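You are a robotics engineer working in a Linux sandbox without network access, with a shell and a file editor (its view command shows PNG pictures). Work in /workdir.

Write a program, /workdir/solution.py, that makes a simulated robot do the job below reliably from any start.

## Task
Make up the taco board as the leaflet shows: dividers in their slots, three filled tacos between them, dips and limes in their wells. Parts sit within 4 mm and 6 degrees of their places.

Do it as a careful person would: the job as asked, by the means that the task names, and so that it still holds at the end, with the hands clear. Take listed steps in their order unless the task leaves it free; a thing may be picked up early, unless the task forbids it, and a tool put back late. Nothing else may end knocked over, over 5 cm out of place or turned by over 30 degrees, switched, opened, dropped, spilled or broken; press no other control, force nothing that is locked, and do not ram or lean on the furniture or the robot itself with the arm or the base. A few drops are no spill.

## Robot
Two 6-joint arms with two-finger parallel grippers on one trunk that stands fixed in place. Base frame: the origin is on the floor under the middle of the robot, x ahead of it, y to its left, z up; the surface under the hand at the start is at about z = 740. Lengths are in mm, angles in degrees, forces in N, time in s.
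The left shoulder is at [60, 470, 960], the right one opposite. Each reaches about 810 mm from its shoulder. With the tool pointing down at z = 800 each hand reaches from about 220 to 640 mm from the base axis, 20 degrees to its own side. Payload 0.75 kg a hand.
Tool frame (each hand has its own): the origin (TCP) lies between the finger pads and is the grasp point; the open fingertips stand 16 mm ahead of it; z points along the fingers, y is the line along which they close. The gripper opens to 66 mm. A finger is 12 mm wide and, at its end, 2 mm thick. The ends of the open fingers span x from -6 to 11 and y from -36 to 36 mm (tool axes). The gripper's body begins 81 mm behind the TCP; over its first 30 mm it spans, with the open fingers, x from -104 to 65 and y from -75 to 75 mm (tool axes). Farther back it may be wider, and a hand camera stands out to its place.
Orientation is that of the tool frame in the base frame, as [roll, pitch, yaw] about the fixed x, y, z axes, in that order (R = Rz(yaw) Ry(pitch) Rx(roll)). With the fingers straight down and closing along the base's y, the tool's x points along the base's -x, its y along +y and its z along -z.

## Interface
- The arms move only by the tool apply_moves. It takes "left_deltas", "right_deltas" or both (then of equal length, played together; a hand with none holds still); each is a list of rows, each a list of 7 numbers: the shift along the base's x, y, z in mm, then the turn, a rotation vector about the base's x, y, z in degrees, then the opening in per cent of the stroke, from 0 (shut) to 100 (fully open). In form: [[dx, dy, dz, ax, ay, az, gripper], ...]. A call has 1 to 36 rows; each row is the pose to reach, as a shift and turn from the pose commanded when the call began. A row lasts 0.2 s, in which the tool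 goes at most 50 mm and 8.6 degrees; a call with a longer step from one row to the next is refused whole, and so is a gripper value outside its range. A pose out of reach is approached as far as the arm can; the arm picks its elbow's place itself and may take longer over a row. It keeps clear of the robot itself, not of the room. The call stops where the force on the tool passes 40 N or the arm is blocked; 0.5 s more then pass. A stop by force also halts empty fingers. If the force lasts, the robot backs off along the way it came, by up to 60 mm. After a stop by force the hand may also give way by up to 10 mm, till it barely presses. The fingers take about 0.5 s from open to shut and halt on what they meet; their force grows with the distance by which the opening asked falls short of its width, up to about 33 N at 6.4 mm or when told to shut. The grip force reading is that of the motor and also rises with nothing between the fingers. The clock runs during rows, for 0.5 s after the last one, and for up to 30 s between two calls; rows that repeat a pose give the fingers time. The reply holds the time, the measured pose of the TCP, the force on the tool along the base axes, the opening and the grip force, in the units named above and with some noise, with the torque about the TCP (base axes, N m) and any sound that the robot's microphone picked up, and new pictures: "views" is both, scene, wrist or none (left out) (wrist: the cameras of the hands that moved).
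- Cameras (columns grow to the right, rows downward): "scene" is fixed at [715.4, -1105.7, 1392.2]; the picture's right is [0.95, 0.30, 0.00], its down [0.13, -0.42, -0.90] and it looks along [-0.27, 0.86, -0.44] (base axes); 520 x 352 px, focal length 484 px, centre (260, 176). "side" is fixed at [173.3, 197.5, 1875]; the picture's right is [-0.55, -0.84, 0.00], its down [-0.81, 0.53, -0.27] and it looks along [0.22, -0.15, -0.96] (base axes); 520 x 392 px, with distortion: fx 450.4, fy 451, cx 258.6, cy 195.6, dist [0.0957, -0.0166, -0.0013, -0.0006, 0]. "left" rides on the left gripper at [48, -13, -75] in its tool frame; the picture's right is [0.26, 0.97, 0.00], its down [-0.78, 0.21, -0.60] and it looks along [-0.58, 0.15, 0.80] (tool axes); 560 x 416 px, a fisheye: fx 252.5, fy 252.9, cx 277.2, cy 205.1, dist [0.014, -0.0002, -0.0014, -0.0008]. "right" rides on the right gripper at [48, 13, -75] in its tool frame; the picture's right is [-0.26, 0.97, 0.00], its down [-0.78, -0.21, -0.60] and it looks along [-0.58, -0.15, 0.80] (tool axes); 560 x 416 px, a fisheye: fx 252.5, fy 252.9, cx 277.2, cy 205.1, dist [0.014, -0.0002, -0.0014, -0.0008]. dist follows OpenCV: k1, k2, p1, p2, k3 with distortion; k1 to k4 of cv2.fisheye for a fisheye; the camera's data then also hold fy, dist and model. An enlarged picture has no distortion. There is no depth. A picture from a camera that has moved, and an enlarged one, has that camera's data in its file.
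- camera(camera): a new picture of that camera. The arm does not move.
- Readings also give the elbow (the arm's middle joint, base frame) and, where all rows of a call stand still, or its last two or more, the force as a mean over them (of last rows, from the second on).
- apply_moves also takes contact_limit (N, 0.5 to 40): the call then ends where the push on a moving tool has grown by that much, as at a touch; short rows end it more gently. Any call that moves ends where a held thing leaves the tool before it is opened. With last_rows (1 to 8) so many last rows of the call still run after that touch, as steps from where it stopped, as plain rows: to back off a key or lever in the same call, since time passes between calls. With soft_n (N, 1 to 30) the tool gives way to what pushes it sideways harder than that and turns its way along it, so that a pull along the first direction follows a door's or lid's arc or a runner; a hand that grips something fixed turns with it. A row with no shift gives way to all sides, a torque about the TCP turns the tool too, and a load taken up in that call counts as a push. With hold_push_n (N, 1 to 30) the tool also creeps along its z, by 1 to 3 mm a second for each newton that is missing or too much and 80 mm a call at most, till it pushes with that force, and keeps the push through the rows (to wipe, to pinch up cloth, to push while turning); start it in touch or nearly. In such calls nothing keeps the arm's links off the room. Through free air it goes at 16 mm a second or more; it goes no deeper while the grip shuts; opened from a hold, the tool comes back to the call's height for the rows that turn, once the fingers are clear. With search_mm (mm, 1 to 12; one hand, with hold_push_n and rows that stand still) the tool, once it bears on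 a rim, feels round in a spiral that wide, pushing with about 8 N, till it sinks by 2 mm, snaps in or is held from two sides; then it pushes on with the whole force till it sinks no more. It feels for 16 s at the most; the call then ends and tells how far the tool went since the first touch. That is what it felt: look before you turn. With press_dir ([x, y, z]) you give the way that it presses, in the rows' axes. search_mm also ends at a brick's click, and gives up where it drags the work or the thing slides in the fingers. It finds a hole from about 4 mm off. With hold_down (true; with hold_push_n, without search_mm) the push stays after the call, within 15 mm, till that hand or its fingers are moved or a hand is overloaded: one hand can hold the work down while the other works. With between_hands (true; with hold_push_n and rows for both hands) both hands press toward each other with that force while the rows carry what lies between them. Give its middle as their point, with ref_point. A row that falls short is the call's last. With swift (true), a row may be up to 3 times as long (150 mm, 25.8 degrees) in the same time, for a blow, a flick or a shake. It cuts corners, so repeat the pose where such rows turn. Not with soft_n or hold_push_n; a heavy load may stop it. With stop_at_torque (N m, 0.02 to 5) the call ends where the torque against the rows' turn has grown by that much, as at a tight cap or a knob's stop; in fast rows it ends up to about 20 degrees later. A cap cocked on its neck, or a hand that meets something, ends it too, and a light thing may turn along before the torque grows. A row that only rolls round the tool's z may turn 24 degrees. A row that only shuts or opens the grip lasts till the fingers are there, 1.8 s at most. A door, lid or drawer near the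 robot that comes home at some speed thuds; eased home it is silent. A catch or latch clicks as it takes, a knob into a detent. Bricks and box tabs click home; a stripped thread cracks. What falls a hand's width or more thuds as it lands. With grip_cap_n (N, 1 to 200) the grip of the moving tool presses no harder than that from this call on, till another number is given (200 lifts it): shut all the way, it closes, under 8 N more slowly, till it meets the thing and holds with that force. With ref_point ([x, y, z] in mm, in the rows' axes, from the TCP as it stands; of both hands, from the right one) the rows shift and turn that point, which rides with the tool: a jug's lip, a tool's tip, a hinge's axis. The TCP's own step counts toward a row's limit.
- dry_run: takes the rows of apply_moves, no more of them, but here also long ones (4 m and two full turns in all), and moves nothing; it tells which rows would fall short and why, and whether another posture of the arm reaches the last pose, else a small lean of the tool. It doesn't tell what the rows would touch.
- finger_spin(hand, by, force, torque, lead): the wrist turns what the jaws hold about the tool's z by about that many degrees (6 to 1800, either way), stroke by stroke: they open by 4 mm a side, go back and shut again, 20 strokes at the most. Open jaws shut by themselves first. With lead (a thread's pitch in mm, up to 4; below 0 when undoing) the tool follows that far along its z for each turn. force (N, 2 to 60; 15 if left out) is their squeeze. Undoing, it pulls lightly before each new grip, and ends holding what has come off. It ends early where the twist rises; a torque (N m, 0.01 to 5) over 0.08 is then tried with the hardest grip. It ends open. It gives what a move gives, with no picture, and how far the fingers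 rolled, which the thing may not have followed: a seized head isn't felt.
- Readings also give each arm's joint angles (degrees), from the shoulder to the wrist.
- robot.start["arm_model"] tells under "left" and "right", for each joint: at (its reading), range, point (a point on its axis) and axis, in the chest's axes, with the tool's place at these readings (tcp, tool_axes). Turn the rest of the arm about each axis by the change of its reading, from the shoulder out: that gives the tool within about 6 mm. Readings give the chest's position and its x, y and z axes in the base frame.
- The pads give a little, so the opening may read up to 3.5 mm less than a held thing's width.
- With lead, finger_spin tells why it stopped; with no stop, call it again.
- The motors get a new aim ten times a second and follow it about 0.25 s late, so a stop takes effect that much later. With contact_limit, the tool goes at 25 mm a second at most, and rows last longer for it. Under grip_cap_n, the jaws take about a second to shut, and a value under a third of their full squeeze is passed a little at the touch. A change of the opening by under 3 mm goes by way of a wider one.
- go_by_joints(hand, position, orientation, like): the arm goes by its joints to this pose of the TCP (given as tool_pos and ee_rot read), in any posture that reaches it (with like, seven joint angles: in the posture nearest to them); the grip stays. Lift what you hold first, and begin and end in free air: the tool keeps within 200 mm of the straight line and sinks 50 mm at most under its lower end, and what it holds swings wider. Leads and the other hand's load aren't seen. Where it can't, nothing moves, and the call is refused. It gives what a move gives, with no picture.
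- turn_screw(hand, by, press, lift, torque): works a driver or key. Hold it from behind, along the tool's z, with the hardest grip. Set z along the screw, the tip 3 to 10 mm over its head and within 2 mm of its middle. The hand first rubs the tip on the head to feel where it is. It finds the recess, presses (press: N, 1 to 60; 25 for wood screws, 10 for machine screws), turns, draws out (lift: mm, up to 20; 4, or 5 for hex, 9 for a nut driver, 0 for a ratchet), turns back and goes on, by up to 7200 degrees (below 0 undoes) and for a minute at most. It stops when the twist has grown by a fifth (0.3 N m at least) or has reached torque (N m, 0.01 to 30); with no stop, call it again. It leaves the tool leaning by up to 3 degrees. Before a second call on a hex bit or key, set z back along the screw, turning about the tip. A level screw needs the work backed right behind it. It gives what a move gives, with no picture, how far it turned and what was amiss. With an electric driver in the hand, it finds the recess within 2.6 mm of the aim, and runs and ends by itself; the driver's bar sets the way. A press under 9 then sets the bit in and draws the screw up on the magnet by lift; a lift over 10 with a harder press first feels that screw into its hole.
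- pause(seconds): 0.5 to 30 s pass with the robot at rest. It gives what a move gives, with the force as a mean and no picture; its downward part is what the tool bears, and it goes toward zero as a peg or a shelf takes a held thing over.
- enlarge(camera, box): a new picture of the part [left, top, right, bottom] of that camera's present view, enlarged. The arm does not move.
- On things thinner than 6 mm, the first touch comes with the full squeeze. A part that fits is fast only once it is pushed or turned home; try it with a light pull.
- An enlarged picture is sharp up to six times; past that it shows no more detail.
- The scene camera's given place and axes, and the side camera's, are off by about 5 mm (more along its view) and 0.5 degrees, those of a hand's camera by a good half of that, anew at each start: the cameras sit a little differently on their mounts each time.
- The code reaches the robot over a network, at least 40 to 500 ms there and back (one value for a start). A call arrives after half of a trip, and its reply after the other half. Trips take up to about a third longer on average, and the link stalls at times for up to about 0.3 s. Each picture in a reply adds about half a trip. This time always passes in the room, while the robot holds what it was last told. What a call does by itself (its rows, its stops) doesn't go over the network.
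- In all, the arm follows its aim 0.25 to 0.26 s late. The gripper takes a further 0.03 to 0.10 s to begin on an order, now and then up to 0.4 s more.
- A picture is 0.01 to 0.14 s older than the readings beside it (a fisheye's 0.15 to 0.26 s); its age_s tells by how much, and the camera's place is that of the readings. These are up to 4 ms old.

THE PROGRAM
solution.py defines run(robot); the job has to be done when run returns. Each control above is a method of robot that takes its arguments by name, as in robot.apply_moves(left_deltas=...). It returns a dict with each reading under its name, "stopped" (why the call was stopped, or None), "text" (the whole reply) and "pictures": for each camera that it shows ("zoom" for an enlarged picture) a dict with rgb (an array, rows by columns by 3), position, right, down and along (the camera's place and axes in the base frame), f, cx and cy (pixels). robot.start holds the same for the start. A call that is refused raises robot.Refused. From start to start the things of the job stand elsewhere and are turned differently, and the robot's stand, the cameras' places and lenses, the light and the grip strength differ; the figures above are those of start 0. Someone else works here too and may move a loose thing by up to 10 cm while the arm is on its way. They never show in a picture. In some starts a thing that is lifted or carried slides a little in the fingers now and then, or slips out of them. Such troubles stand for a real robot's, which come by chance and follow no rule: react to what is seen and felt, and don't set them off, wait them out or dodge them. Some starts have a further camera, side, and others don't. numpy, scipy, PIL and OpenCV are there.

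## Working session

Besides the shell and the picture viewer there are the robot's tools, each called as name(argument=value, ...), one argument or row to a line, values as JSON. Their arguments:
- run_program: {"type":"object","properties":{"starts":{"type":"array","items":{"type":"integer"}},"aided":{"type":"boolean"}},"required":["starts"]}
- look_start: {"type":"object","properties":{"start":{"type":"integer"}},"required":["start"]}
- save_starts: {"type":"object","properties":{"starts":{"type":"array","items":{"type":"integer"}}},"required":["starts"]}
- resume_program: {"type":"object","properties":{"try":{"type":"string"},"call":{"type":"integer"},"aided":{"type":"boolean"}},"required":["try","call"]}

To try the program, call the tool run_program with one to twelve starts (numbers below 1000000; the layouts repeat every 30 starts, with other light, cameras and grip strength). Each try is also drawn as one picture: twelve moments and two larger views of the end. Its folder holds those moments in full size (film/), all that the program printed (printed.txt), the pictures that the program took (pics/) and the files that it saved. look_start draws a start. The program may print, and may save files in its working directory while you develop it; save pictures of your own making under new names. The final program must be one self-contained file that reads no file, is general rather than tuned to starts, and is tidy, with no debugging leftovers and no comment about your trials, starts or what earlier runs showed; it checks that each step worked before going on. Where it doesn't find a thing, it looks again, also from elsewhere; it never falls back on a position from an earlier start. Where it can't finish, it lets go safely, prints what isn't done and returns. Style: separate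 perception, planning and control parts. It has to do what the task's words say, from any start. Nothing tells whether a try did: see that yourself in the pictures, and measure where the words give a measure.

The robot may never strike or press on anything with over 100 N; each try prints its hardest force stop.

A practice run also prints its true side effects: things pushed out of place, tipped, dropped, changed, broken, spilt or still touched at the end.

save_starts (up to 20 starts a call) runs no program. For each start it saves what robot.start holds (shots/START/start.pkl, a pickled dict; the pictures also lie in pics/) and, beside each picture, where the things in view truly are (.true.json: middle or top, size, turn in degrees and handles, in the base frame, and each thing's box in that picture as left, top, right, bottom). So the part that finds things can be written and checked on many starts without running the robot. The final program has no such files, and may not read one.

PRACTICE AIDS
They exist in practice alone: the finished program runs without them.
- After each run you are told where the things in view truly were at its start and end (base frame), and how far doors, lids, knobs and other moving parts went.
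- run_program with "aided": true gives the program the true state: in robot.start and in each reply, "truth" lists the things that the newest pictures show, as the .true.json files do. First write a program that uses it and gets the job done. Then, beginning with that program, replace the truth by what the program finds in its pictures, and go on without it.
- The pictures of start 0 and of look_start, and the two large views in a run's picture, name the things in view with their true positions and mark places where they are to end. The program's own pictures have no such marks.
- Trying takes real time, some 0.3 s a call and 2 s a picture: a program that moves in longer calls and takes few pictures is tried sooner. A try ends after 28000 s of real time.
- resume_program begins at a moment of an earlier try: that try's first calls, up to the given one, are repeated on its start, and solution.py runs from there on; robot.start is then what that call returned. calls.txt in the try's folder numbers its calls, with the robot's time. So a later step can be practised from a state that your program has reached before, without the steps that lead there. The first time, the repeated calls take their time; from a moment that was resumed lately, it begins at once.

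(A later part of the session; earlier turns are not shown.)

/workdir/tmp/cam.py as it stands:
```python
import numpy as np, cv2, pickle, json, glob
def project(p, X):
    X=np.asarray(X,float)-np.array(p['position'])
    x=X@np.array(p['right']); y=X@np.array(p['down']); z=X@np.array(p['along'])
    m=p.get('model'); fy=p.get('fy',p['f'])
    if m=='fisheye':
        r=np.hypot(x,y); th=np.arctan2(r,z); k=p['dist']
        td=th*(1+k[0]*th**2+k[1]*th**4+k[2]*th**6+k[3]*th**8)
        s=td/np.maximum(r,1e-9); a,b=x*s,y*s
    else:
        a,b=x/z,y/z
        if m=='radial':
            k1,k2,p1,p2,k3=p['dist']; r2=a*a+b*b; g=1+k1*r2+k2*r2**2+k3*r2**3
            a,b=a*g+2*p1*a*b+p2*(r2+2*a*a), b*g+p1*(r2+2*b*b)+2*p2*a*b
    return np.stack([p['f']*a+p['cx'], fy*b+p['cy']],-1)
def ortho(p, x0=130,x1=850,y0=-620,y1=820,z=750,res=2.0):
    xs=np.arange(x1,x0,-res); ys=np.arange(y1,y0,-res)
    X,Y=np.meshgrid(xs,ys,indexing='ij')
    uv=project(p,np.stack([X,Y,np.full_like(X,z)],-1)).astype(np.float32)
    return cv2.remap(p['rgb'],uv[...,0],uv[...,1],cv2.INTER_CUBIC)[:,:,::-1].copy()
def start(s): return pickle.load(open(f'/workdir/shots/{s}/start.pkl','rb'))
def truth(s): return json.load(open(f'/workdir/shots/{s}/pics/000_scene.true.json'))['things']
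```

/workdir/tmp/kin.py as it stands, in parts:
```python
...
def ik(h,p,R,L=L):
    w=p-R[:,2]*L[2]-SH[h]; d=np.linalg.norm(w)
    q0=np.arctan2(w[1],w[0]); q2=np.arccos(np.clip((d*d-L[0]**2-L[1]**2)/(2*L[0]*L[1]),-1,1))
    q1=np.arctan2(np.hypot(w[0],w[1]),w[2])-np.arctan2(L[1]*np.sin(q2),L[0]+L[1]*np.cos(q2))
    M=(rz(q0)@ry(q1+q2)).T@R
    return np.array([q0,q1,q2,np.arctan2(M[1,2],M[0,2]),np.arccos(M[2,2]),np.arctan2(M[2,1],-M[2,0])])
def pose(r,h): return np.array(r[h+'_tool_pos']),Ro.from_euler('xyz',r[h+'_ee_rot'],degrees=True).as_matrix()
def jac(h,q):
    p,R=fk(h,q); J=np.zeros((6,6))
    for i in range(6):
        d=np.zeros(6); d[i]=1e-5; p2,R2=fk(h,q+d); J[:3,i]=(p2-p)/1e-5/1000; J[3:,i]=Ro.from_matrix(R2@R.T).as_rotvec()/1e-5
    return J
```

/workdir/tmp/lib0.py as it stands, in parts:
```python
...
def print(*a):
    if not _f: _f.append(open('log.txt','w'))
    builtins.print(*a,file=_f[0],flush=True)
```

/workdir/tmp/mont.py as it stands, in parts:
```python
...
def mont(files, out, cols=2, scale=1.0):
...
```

run_program(
  starts=[2,4,25],
)

```text
start 2: the program ran to its end; ended at 286 s after 220 calls; force stops 0; side effects: none; picture: runs/007_start2/film.png
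truly, at the start (base frame, mm): taco board middle [535.0, 106.0, 752.0], turned -91.0 degrees; taco divider middle [427.0, 501.0, 766.0], turned -74.0 degrees; taco divider middle [409.0, 458.0, 766.0], turned -90.0 degrees; taco divider middle [409.0, 398.0, 766.0], turned -90.0 degrees; taco divider middle [409.0, 338.0, 766.0], turned -90.0 degrees; stand-up shell middle [569.0, 513.0, 774.0], turned -90.0 degrees; taco meat portion middle [621.0, -135.0, 754.0], turned -92.0 degrees; cheese stick middle [479.0, -128.0, 750.0], turned -90.0 degrees; tomato slice middle [347.0, 98.0, 746.0], turned -149.0 degrees; stand-up shell middle [569.0, 428.0, 774.0], turned -90.0 degrees; taco meat portion middle [597.0, -184.0, 754.0], turned -90.0 degrees; cheese stick middle [460.0, -177.0, 750.0], turned 86.0 degrees; avocado slice middle [386.0, -209.0, 750.0], turned -176.0 degrees; stand-up shell middle [569.0, 343.0, 774.0], turned -90.0 degrees; taco meat portion middle [735.0, -248.0, 750.0], turned -172.0 degrees; cheese stick middle [479.0, -240.0, 750.0], turned -90.0 degrees
truly, at the end (base frame, mm): taco board middle [535.0, 106.0, 752.0], turned -91.0 degrees; taco divider middle [427.0, 501.0, 766.0], turned -74.0 degrees; taco divider middle [409.0, 458.0, 766.0], turned -90.0 degrees; taco divider middle [409.0, 398.0, 766.0], turned -90.0 degrees; taco divider middle [409.0, 338.0, 766.0], turned -90.0 degrees; stand-up shell middle [569.0, 513.0, 774.0], turned -90.0 degrees; taco meat portion middle [621.0, -135.0, 754.0], turned -92.0 degrees; cheese stick middle [479.0, -128.0, 750.0], turned -90.0 degrees; tomato slice middle [347.0, 98.0, 746.0], turned -149.0 degrees; stand-up shell middle [569.0, 428.0, 774.0], turned -90.0 degrees; taco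 meat portion middle [597.0, -184.0, 754.0], turned -90.0 degrees; cheese stick middle [460.0, -177.0, 750.0], turned 86.0 degrees; avocado slice middle [386.0, -209.0, 750.0], turned -176.0 degrees; stand-up shell middle [569.0, 343.0, 774.0], turned -90.0 degrees; taco meat portion middle [735.0, -248.0, 750.0], turned -172.0 degrees; cheese stick middle [479.0, -240.0, 750.0], turned -90.0 degrees

start 4: the program ran to its end; ended at 272 s after 220 calls; force stops 0; side effects: none; picture: runs/007_start4/film.png
truly, at the start (base frame, mm): taco board middle [507.0, 212.0, 752.0], turned -90.0 degrees; taco divider middle [409.0, 618.0, 766.0], turned -90.0 degrees; taco divider middle [409.0, 558.0, 766.0], turned -90.0 degrees; taco divider middle [409.0, 498.0, 766.0], turned -90.0 degrees; taco divider middle [409.0, 438.0, 766.0], turned -90.0 degrees; stand-up shell middle [569.0, 613.0, 774.0], turned -90.0 degrees; taco meat portion middle [658.0, 62.0, 750.0], turned -179.0 degrees; cheese stick middle [479.0, -28.0, 750.0], turned -90.0 degrees; tomato slice middle [339.0, 144.0, 746.0], turned -168.0 degrees; stand-up shell middle [569.0, 528.0, 774.0], turned -90.0 degrees; taco meat portion middle [614.0, -40.0, 754.0], turned 61.0 degrees; cheese stick middle [479.0, -84.0, 750.0], turned -90.0 degrees; avocado slice middle [379.0, -84.0, 750.0], turned -90.0 degrees; stand-up shell middle [569.0, 443.0, 774.0], turned -90.0 degrees; taco meat portion middle [597.0, -140.0, 754.0], turned -90.0 degrees; cheese stick middle [479.0, -140.0, 750.0], turned -90.0 degrees
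truly, at the end (base frame, mm): taco board middle [507.0, 212.0, 752.0], turned -90.0 degrees; taco divider middle [409.0, 618.0, 766.0], turned -90.0 degrees; taco divider middle [409.0, 558.0, 766.0], turned -90.0 degrees; taco divider middle [409.0, 498.0, 766.0], turned -90.0 degrees; taco divider middle [409.0, 438.0, 766.0], turned -90.0 degrees; stand-up shell middle [569.0, 613.0, 774.0], turned -90.0 degrees; taco meat portion middle [658.0, 62.0, 750.0], turned -179.0 degrees; cheese stick middle [479.0, -28.0, 750.0], turned -90.0 degrees; tomato slice middle [339.0, 144.0, 746.0], turned -168.0 degrees; stand-up shell middle [569.0, 528.0, 774.0], turned -90.0 degrees; taco meat portion middle [614.0, -40.0, 754.0], turned 61.0 degrees; cheese stick middle [479.0, -84.0, 750.0], turned -90.0 degrees; avocado slice middle [379.0, -84.0, 750.0], turned -90.0 degrees; stand-up shell middle [569.0, 443.0, 774.0], turned -90.0 degrees; taco meat portion middle [597.0, -140.0, 754.0], turned -90.0 degrees; cheese stick middle [479.0, -140.0, 750.0], turned -90.0 degrees

start 25: the program ran to its end; ended at 349 s after 220 calls; force stops 0; side effects: none; picture: runs/007_start25/film.png
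truly, at the start (base frame, mm): taco board middle [500.0, 107.0, 752.0], turned -88.0 degrees; taco divider middle [409.0, 518.0, 766.0], turned -90.0 degrees; taco divider middle [409.0, 458.0, 766.0], turned -90.0 degrees; taco divider middle [409.0, 398.0, 766.0], turned -90.0 degrees; taco divider middle [436.0, 336.0, 766.0], turned 79.0 degrees; stand-up shell middle [569.0, 513.0, 774.0], turned -90.0 degrees; taco meat portion middle [564.0, -85.0, 754.0], turned -88.0 degrees; cheese stick middle [322.0, 9.0, 746.0], turned -19.0 degrees; tomato slice middle [470.0, -282.0, 750.0], turned 151.0 degrees; stand-up shell middle [569.0, 428.0, 774.0], turned -90.0 degrees; taco meat portion middle [597.0, -164.0, 754.0], turned -90.0 degrees; cheese stick middle [479.0, -164.0, 750.0], turned -90.0 degrees; avocado slice middle [386.0, -189.0, 750.0], turned 65.0 degrees; stand-up shell middle [569.0, 343.0, 774.0], turned -90.0 degrees; taco meat portion middle [597.0, -220.0, 754.0], turned -90.0 degrees; cheese stick middle [479.0, -220.0, 750.0], turned -90.0 degrees
truly, at the end (base frame, mm): taco board middle [500.0, 107.0, 752.0], turned -88.0 degrees; taco divider middle [409.0, 518.0, 766.0], turned -90.0 degrees; taco divider middle [409.0, 458.0, 766.0], turned -90.0 degrees; taco divider middle [409.0, 398.0, 766.0], turned -90.0 degrees; taco divider middle [436.0, 336.0, 766.0], turned 79.0 degrees; stand-up shell middle [569.0, 513.0, 774.0], turned -90.0 degrees; taco meat portion middle [564.0, -85.0, 754.0], turned -88.0 degrees; cheese stick middle [322.0, 9.0, 746.0], turned -19.0 degrees; tomato slice middle [470.0, -282.0, 750.0], turned 151.0 degrees; stand-up shell middle [569.0, 428.0, 774.0], turned -90.0 degrees; taco meat portion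 middle [597.0, -164.0, 754.0], turned -90.0 degrees; cheese stick middle [479.0, -164.0, 750.0], turned -90.0 degrees; avocado slice middle [386.0, -189.0, 750.0], turned 65.0 degrees; stand-up shell middle [569.0, 343.0, 774.0], turned -90.0 degrees; taco meat portion middle [597.0, -220.0, 754.0], turned -90.0 degrees; cheese stick middle [479.0, -220.0, 750.0], turned -90.0 degrees
```

```bash
cd /workdir && cat > tmp/t8.py <<'E'
import sys,pickle; sys.path.insert(0,'tmp')
from kin import *
from scipy.optimize import least_squares
np.set_printoptions(precision=2,suppress=True,linewidth=200)
def load(run,h):
    Lg=pickle.load(open(f'runs/007_start{run}/log.pkl','rb')); S=[]
    for a,b in zip(Lg[:-1],Lg[1:]):
        if b['tag']=='pause':
            if h=='left' and b['n']<60: print('creep',pose(b['r'],h)[0]-pose(a['r'],h)[0])
        if b['tag']!='rnd': continue
        q1=ik(h,*pose(b['r'],h)); r=b['r']
        S.append((ik(h,*pose(a['r'],h)),q1,ik(h,*a['cmd'][h]),ik(h,*b['cmd'][h]),jac(h,q1),np.r_[r[h+'_contact_force'],r[h+'_wrist_torque']]))
    return [np.array(x) for x in zip(*S)]
def sim(A,f,g,q0,c0,c1):
    q=q0.copy()
    for t in np.linspace(0,1,7)[1:]:
        c=c0+t*(c1-c0); qp=q.copy()
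        for it in range(12):
            for j in range(6):
                q[:,j]=qp[:,j]; r=np.einsum('ni,ni->n',A[:,j],q-c)-g[:,j]
                q[:,j]-=(r-np.clip(r,-f[:,j],f[:,j]))/A[:,j,j]
    return q
if __name__=='__main__':
 for run in('2','4','25'):
  for h in('left','right'):
    q0,q1,c0,c1,J,W=load(run,h); Ji=np.linalg.inv(J)
    for kind in 'ab':
        def res(x):
            if kind=='a': A=np.eye(6)+(J.transpose(0,2,1)*np.array([x[12],x[12],x[13],x[14]/100,x[14]/100,x[15]/100])*1000)@J/np.array([80,80,80,x[16],x[16],x[17]])[:,None]
            else: A=np.eye(6)+(Ji*np.array([x[12],x[12],x[13],x[14],x[14],x[15]]))@J
            q=sim(A,np.radians(x[:6])+0*q0,np.radians(x[6:12])+0*q0,q0,c0,c1)
            return (np.einsum('nij,nj->ni',J,q-q1)*[1000,1000,500,150,150,150]).ravel()
        o=least_squares(res,np.r_[.7,1.5,1,1,1,.7,np.zeros(6),1,0,0,0.5,20,10],loss='soft_l1',max_nfev=25)
        print(run,h,kind,o.x,'rms',o.fun.reshape(-1,6).std(0)*[1,1,2,.38,.38,.38])
    print('    naive',(np.einsum('nij,nj->ni',J,q1-c1)*[1000,1000,1000,57,57,57]).std(0))
E
python3 tmp/t8.py
```

```text
creep [ 0.4 -0.9  0.5]
creep [-0.3  0.8 -0.4]
creep [0.2 0.5 0.8]
creep [-0.5 -0.1  0.3]
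creep [ 0.2 -0.7  0.5]
2 left a [ 0.82  1.1   1.33  0.56  0.67  0.69  0.78  0.15  1.91 -0.8   0.58  1.28  1.07 -0.1   0.    0.01 72.43  0.06] rms [1.04 0.75 2.73 0.27 0.33 0.21]
2 left b [  915.9   3995.33  2533.65   974.58  1680.51  1346.96  1170.91   -21.67  2954.19 -2638.87    -7.61  2716.89  3444.79  2435.7   3128.09  7330.47    20.      10.  ] rms [1.27 1.13 3.11 0.26 0.34 0.26]
    naive [1.76 1.9  8.4  0.78 0.66 0.28]
2 right a [ 0.59  1.01  0.91  0.54  0.52  0.47 -0.28  0.27  1.26  0.76  0.47 -0.7   0.67 -0.1   0.14  0.26 64.43  1.96] rms [0.92 0.69 2.59 0.25 0.4  0.21]
2 right b [ 3.02 15.51  6.55  2.97  3.41  3.63 -3.56  5.72  6.59 10.84  3.52 -9.45 12.13 10.96 14.42 13.72 20.   10.  ] rms [1.2  0.72 2.99 0.2  0.47 0.21]
    naive [1.58 1.65 8.29 0.71 0.65 0.26]
creep [ 0.3 -0.9  0.6]
creep [-0.4  0.9 -0.6]
creep [0.1 0.3 0.5]
creep [-0.6 -0.1  0.3]
creep [ 0.3 -1.   0.5]
4 left a [  0.56   0.88   0.97   0.58   0.42   0.58   0.54   0.13   1.52  -0.57   0.07   1.04   0.75  -0.12   0.29  -7.99  85.36 -34.77] rms [0.87 0.74 2.32 0.25 0.26 0.17]
4 left b [ 2.26 13.28  6.81  3.06  3.45  3.37  2.23  2.92  9.71 -5.6  -2.09  7.46 11.02  9.05 11.38 13.51 20.   10.  ] rms [0.97 0.95 2.71 0.27 0.27 0.17]
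    naive [1.68 1.68 7.7  0.77 0.6  0.19]
4 right a [  0.65   1.26   1.28   0.65   0.89   0.51  -0.74   0.23   2.19   1.03   0.85  -1.35   1.14  -0.08   0.45   0.59 100.39   3.16] rms [1.19 0.86 3.21 0.33 0.45 0.24]
4 right b [ 0.53  1.69  1.13  1.    0.76  0.97 -0.07  0.02  1.36  0.18  0.   -0.17  1.04 -0.01  0.02  0.52 20.   10.  ] rms [1.74 1.34 7.3  0.5  0.63 0.32]
    naive [1.57 1.65 8.43 0.77 0.73 0.31]
creep [ 0.  -0.4  0. ]
creep [-0.5  0.7 -0.6]
creep [0.  0.2 2.1]
creep [-0.6 -0.2  0.5]
creep [ 0.1 -0.9  0.4]
25 left a [ 0.7   1.19  1.53  0.66  0.71  0.68  1.06  0.18  1.79 -0.93  1.73  1.93  1.2  -0.11  0.27  0.51 38.32  2.32] rms [1.1  0.85 3.   0.29 0.36 0.23]
25 left b [ 2.82 10.09  6.02  3.24  4.53  3.91  3.89 -4.69 12.78 -6.81 -2.56  8.87 13.54  5.18  5.36  8.97 20.   10.  ] rms [1.57 1.08 4.49 0.31 0.47 0.31]
    naive [1.6  1.73 8.44 0.77 0.7  0.3 ]
25 right a [  0.56   1.01   0.79   0.69   0.43   0.48  -0.24   0.21   1.66   0.65   0.01  -0.58   0.67  -0.08  -0.06  -6.63  95.32 -21.04] rms [0.91 0.67 2.56 0.26 0.37 0.22]
25 right b [ 0.47  2.06  1.21  1.13  0.55  1.17 -0.23 -0.6   2.34  0.42 -0.8  -0.18  1.33  0.14  0.15  0.75 20.   10.  ] rms [1.6  1.13 4.21 0.33 0.39 0.31]
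    naive [1.51 1.67 8.21 0.73 0.67 0.25]
scipy/optimize/_lsq/least_squares.py:235: RuntimeWarning: overflow encountered in square
  z = (f / f_scale) ** 2
```

```bash
cd /workdir && python3 -c "import matplotlib; print(matplotlib.__version__)"; cat > tmp/plot.py <<'E'
import numpy as np, cv2
COL=[(200,60,0),(0,0,220),(0,150,0),(160,0,160),(0,140,200),(80,80,80)]
def plot(ys,xs=None,w=700,h=170,title='',dots=False):
    im=np.full((h,w,3),255,'u1'); ys=[np.asarray(y,float) for y in ys]; xs=[np.arange(len(y)) for y in ys] if xs is None else [np.asarray(x,float) for x in xs]
    lo,hi=min(y.min() for y in ys),max(y.max() for y in ys); a,b=min(x.min() for x in xs),max(x.max() for x in xs)
    f=lambda x,y:np.stack([5+(x-a)/(b-a+1e-9)*(w-10),h-5-(y-lo)/(hi-lo+1e-9)*(h-22)],-1).astype('i4')
    cv2.polylines(im,[f(np.array([a,b]),np.zeros(2))],0,(200,200,200))
    for x,y,c in zip(xs,ys,COL):
        if dots:
            for p in f(x,y): cv2.circle(im,tuple(p),2,c,-1)
        else: cv2.polylines(im,[f(x,y)],0,c,1,cv2.LINE_AA)
    cv2.putText(im,f'{title} y[{lo:.2f},{hi:.2f}] x[{a:.1f},{b:.1f}]',(4,12),0,.4,(0,0,0)); im[-1]=0; im[:,-1]=0
    return im
E
cat > tmp/t9.py <<'E'
import sys; sys.path.insert(0,'tmp')
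from t8 import *; from plot import plot; from mont import mont
q0,q1,c0,c1,J,W=load('2','left')
Jw=J.copy()
for k,q in enumerate(q1):
    p,R=fk('left',q); Jw[k,:3]+=np.cross(J[k,3:].T,-R[:,2]*.1997).T
tau=np.einsum('nij,ni->nj',Jw,W); ims=[]
for j in range(6):
    n=100; c=np.degrees(np.r_[c1[:50,j]-c1[0,j],c1[50:n,j]-c1[50,j]]); e=np.degrees(q1-c1)[:n,j]
    ims+=[plot([c,c+e],title=f'q{j} cmd/meas'),plot([e,tau[:n,j]/tau[:n,j].std()*e.std()],title='err, tau %.2f'%tau[:n,j].std())]
mont(ims,'tmp/a.png',2)
E
python3 tmp/t9.py >/dev/null
```

```text
Traceback (most recent call last):
  File "<string>", line 1, in <module>
    import matplotlib; print(matplotlib.__version__)
    ^^^^^^^^^^^^^^^^^
ModuleNotFoundError: No module named 'matplotlib'
```

View /workdir/tmp/a.png

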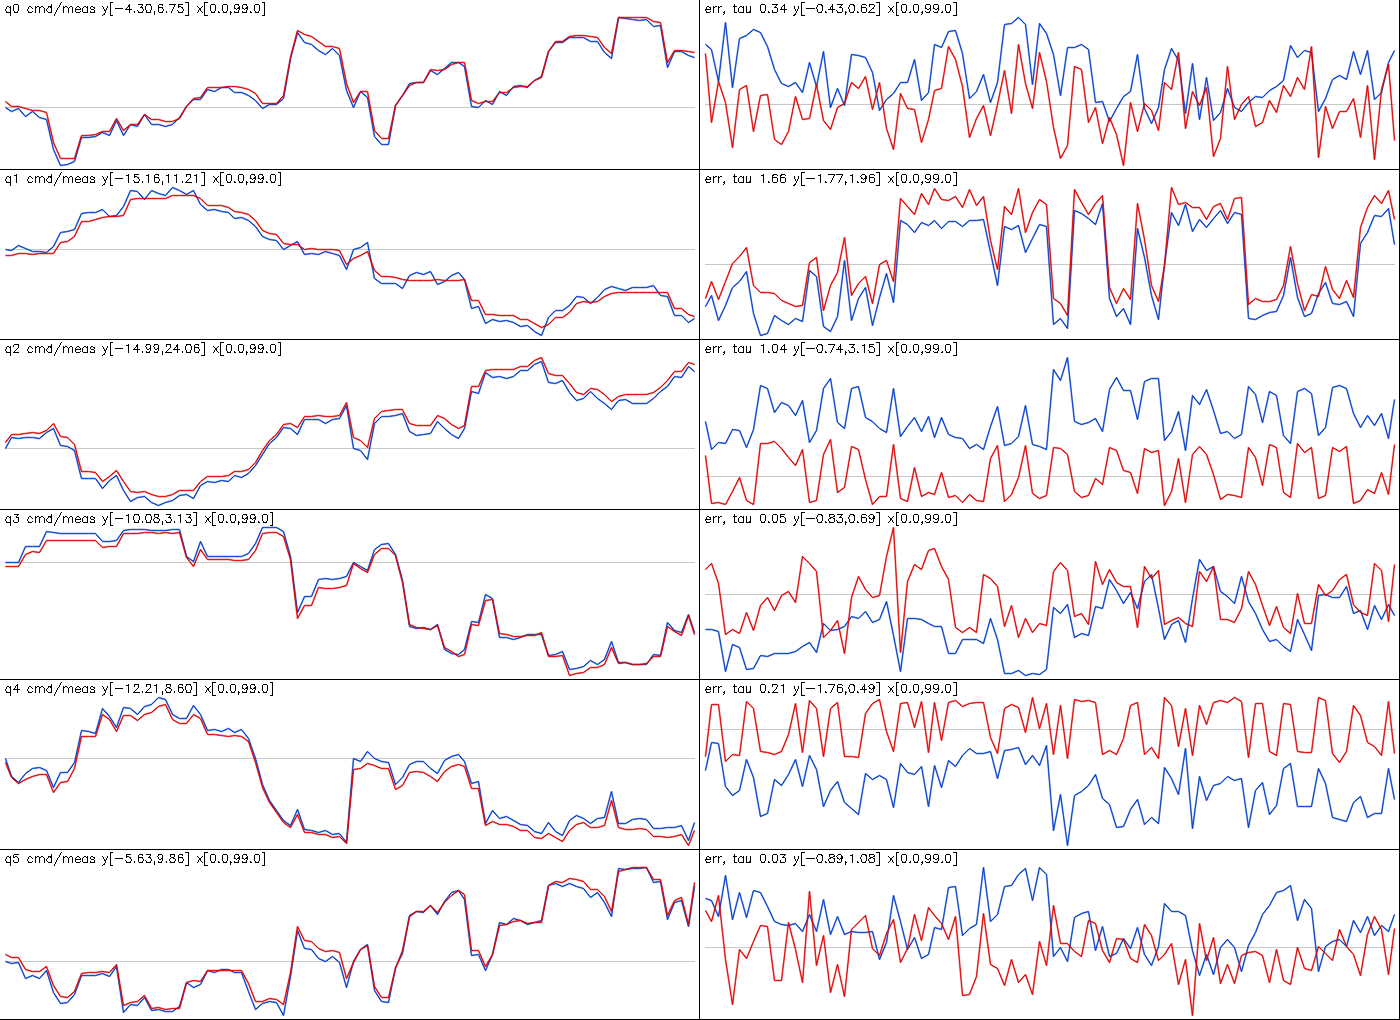

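```bash
cd /workdir && cat > tmp/t9.py <<'E'
import sys; sys.path.insert(0,'tmp')
from t8 import *; from plot import plot; from mont import mont
for run,h in(('2','left'),('4','right')):
    q0,q1,c0,c1,J,W=load(run,h)
    Jw=J.copy()
    for k,q in enumerate(q1):
        p,R=fk(h,q); Jw[k,:3]+=np.cross(J[k,3:].T,-R[:,2]*.1997).T
    tau=np.einsum('nij,ni->nj',Jw,W); e=np.degrees(q1-c1)
    for b in range(4):
        s=slice(b*50,b*50+50)
        X=np.c_[tau[s],np.ones(50)]; C=np.linalg.lstsq(X,e[s],rcond=None)[0].T
        print(run,h,np.degrees(q1[s].mean(0)).round(),'resid',(X@C.T-e[s]).std(0),'tau 5/95',np.percentile(tau[s],5,0),np.percentile(tau[s],95,0))
        if b<2 and run=='2': print(C)
    if run=='2':
        ex=np.einsum('nij,nj->ni',J,q1-c1)*[1000,1000,1000,57.3,57.3,57.3]
        fr=np.einsum('nij,nj->ni',J,tau/[80,80,80,10,10,10])*[1000,1000,1000,57.3,57.3,57.3]
        def rot(v):
            o=v.copy()
            for k in range(len(v)): o[k,:3]=rz(-q1[k,0])@v[k,:3]; o[k,3:]=rz(-q1[k,0])@v[k,3:]
            return o
        ex,fr=rot(ex),rot(fr)
        mont([plot([ex[:,j],fr[:,j]],w=1400,h=160,title='rad tan z rrad rtan rz'.split()[j]+' err(blue) tau/K(red)') for j in range(6)],'tmp/a.png',1)
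E
python3 tmp/t9.py | grep -v creep
```

```text
2 left [-35.  44.  70.   1.  68. -37.] resid [0.15 0.2  0.23 0.17 0.19 0.28] tau 5/95 [-0.48 -1.53 -1.22 -0.07 -0.24 -0.05] [0.62 2.81 1.52 0.07 0.25 0.04]
[[ 0.29  0.01  0.   -1.32 -0.17  1.99  0.26]
 [ 0.03  0.64 -0.07  1.57 -0.25 -0.56 -0.55]
 [-0.11 -0.06  0.39 -0.2  -0.02  1.8   1.49]
 [-0.12 -0.01 -0.01  1.55 -0.08  0.83 -0.47]
 [ 0.1   0.02 -0.03  0.81  0.97 -1.9  -0.74]
 [ 0.26  0.02  0.03 -2.71 -0.13  2.4   0.43]]
2 left [-46.  51.  60.  27.  49. -60.] resid [0.14 0.17 0.23 0.16 0.18 0.21] tau 5/95 [-0.66 -1.5  -1.12 -0.06 -0.25 -0.04] [0.48 2.78 1.43 0.05 0.27 0.03]
[[ 0.13 -0.    0.   -3.07 -0.18  2.91  0.17]
 [-0.04  0.63 -0.05 -0.32  0.03 -0.17 -0.34]
 [-0.04 -0.08  0.38  1.18 -0.25  1.97  1.79]
 [-0.05  0.04  0.05  4.86  0.28 -3.29 -0.19]
 [ 0.04  0.03  0.   -0.74  1.07 -0.4  -1.1 ]
 [ 0.12 -0.03 -0.04 -6.35 -0.42  3.77  0.22]]
2 left [ -5.  12. 110.   1.  62.  20.] resid [0.11 0.22 0.19 0.1  0.2  0.14] tau 5/95 [-0.33 -1.17 -1.28 -0.06 -0.24 -0.05] [0.43 1.87 1.54 0.07 0.24 0.04]
2 left [-8. 26. 93. -4. 38. -4.] resid [0.12 0.14 0.12 0.29 0.18 0.37] tau 5/95 [-0.5  -1.37 -1.32 -0.06 -0.24 -0.06] [0.39 2.29 1.55 0.07 0.27 0.05]
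4 right [32. 41. 74.  2. 65. 29.] resid [0.12 0.15 0.2  0.17 0.2  0.22] tau 5/95 [-0.49 -1.38 -1.15 -0.08 -0.19 -0.05] [0.52 2.58 1.46 0.07 0.23 0.04]
4 right [ 27.  13. 109.   1.  63.  -3.] resid [0.17 0.23 0.21 0.14 0.25 0.27] tau 5/95 [-0.39 -1.16 -1.1  -0.07 -0.22 -0.04] [0.29 1.74 1.58 0.08 0.21 0.06]
4 right [ 55.  57.  48. -22.  58.  60.] resid [0.11 0.2  0.43 0.12 0.26 0.22] tau 5/95 [-0.41 -1.59 -1.02 -0.08 -0.22 -0.03] [0.49 2.79 1.28 0.08 0.21 0.05]
4 right [ 54.  39.  76.   9.  52. -39.] resid [0.13 0.21 0.23 0.21 0.25 0.29] tau 5/95 [-0.46 -1.52 -1.12 -0.09 -0.21 -0.05] [0.36 1.98 1.48 0.07 0.22 0.05]
```

View /workdir/tmp/a.png

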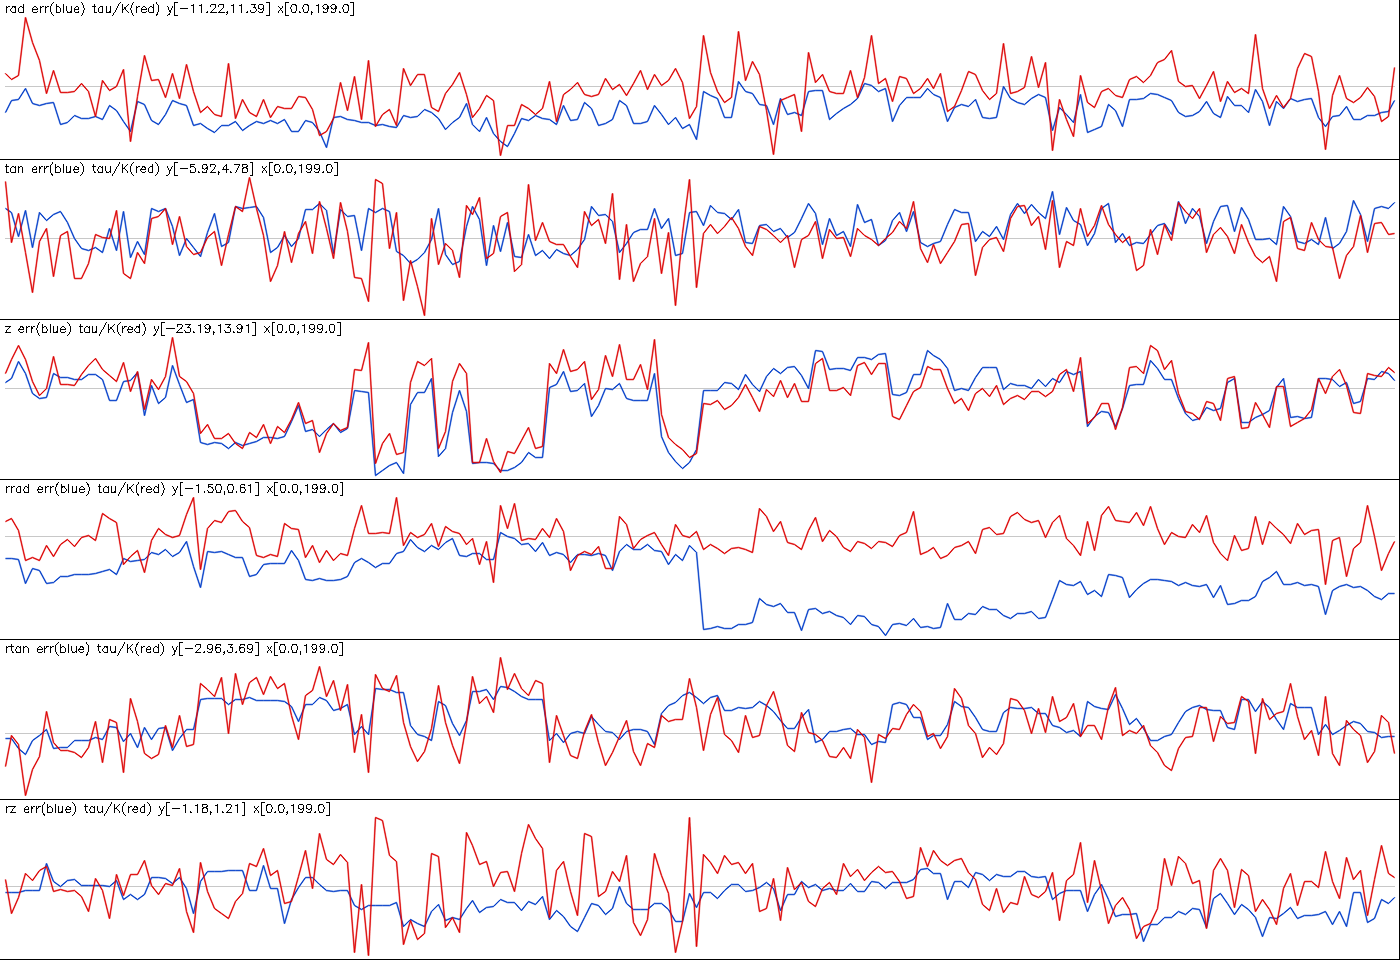

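```bash
cd /workdir && cat > tmp/t10.py <<'E'
import sys; sys.path.insert(0,'tmp')
from t8 import *; from plot import plot; from mont import mont
ims=[]
for run in('2','4','25'):
  for h in('left','right'):
    q0,q1,c0,c1,J,W=load(run,h); Ji=np.linalg.inv(J); Rs=np.array([fk(h,q)[1] for q in q1])
    st=pickle.load(open(f'shots/{run}/start.pkl','rb'))
    s1,s2=np.sin(q1[:,1]),np.sin(q1[:,1]+q1[:,2])
    def res(x,raw=False):
        off=np.einsum('nij,nj->ni',Ji,np.c_[np.tile(x[12:15]/1000,(len(J),1)),Rs@np.radians(x[15:18])])
        f=x[:6]+0*q0; g=x[6:12]+0*q0; f[:,1]+=x[18]*(s1-.6); g[:,1]+=x[19]*(s1-.6); g[:,2]+=x[20]*(s2-.9)
        c=c1+off+np.radians(g); q=np.clip(q0,c-np.radians(f),c+np.radians(f))
        if raw: return np.degrees(q0-c),np.degrees(q1-c)
        return np.r_[(np.einsum('nij,nj->ni',J,q-q1)*[1000,1000,500,150,150,150]).ravel(),x[6:12]]
    o=least_squares(res,np.r_[.15,1.3,.5,.1,.2,.1,np.zeros(15)],loss='soft_l1')
    x=o.x; print(run,h,'f',x[:6],'g',x[6:12],'off',x[12:18],x[18:],'rms',o.fun[:-6].reshape(-1,6).std(0)*[1,1,2,.38,.38,.38],st[h+'_ee_rot'])
    if run in('2','25') and h=='left':
        a,b=res(x,True); ims+=[plot([b[:,j]],[np.clip(a[:,j],-4,4)],w=230,h=230,title=f'q{j}',dots=True) for j in range(6)]
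mont(ims,'tmp/a.png',6)
E
python3 tmp/t10.py | grep -v creep
```

```text
2 left f [0.19 1.2  0.5  0.16 0.24 0.23] g [ 0.03  1.34  0.27 -0.02  0.03 -0.  ] off [-1.14  1.17  7.8   1.01 -0.57  0.05] [0.54 1.25 0.81] rms [0.48 0.43 0.67 0.1  0.13 0.12] [179.4, -0.4, 179.9]
2 right f [0.19 1.08 0.5  0.12 0.24 0.22] g [ 0.09  1.18  0.43  0.02  0.01 -0.  ] off [ 0.56 -0.63  7.01 -0.87 -0.64  0.15] [0.68 1.37 1.  ] rms [0.41 0.42 0.59 0.11 0.11 0.13] [-179.4, -0.4, -179.9]
4 left f [0.17 1.06 0.47 0.17 0.21 0.22] g [ 0.12  1.37  0.17 -0.14  0.05 -0.  ] off [-1.45  0.3   6.1   0.64 -0.75  0.26] [0.58 1.15 0.79] rms [0.61 0.57 0.7  0.1  0.16 0.12] [179.5, -0.6, 180.0]
4 right f [0.17 1.12 0.52 0.2  0.22 0.21] g [0.08 1.   0.53 0.04 0.08 0.  ] off [ 0.6  -1.36  8.2  -1.16 -0.61  0.01] [0.59 1.42 1.47] rms [0.53 0.59 0.84 0.13 0.13 0.14] [-179.2, -0.4, -180.0]
25 left f [0.17 1.22 0.46 0.18 0.23 0.2 ] g [ 0.06  1.27  0.07  0.04  0.29 -0.  ] off [-1.38  1.24  7.91  1.19 -0.45  0.15] [0.57 1.38 1.27] rms [0.53 0.47 0.67 0.11 0.13 0.11] [179.4, -0.3, -179.9]
25 right f [0.2  1.07 0.49 0.17 0.27 0.24] g [ 0.13  1.05  0.51 -0.03  0.05  0.  ] off [ 0.47 -0.79  5.46 -0.79 -0.76  0.22] [0.65 1.38 1.63] rms [0.48 0.47 0.7  0.11 0.12 0.12] [-179.5, -0.5, -179.9]
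```

View /workdir/tmp/a.png

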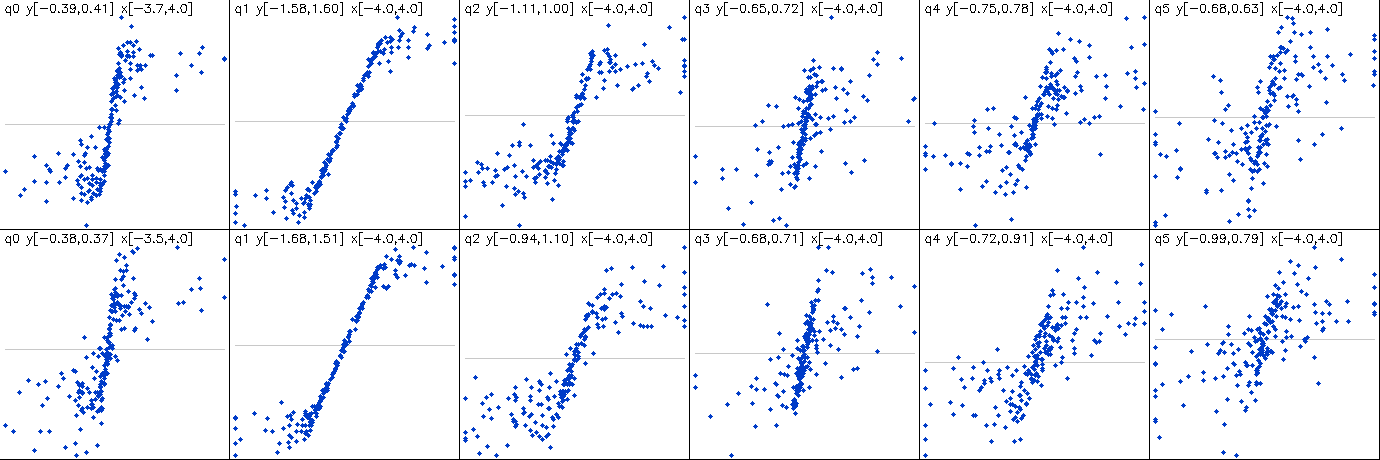

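```bash
cd /workdir
python3 - <<'E'
import sys; sys.path.insert(0,'/workdir/tmp')
from cam import *; from mont import mont
import os
g=lambda i:(255*(i/255.)**.5).astype('u1')
a=[g(cv2.imread(f'/workdir/runs/005_start0/pics/{n}.png'))[110:330,110:460] for n in('007_left','079_left','083_right','080_left')]
mont(a,'/workdir/tmp/a.png',2,2.2)
S=sorted(int(s) for s in os.listdir('/workdir/shots'))
mont([start(s)['pictures']['right' if k%2 else 'left']['rgb'][:260,:,::-1] for k,s in enumerate(S[:36])],'/workdir/tmp/b.png',4,.68)
print([(start(s)['pictures']['left']['f'],start(s)['pictures']['left']['rgb'].shape[0]) for s in S[::5]])
E
```

```text
[(252.5, 416), (252.5, 416), (252.5, 416), (252.5, 416), (252.5, 416), (252.5, 416), (252.5, 416), (252.5, 416), (252.5, 416)]
```

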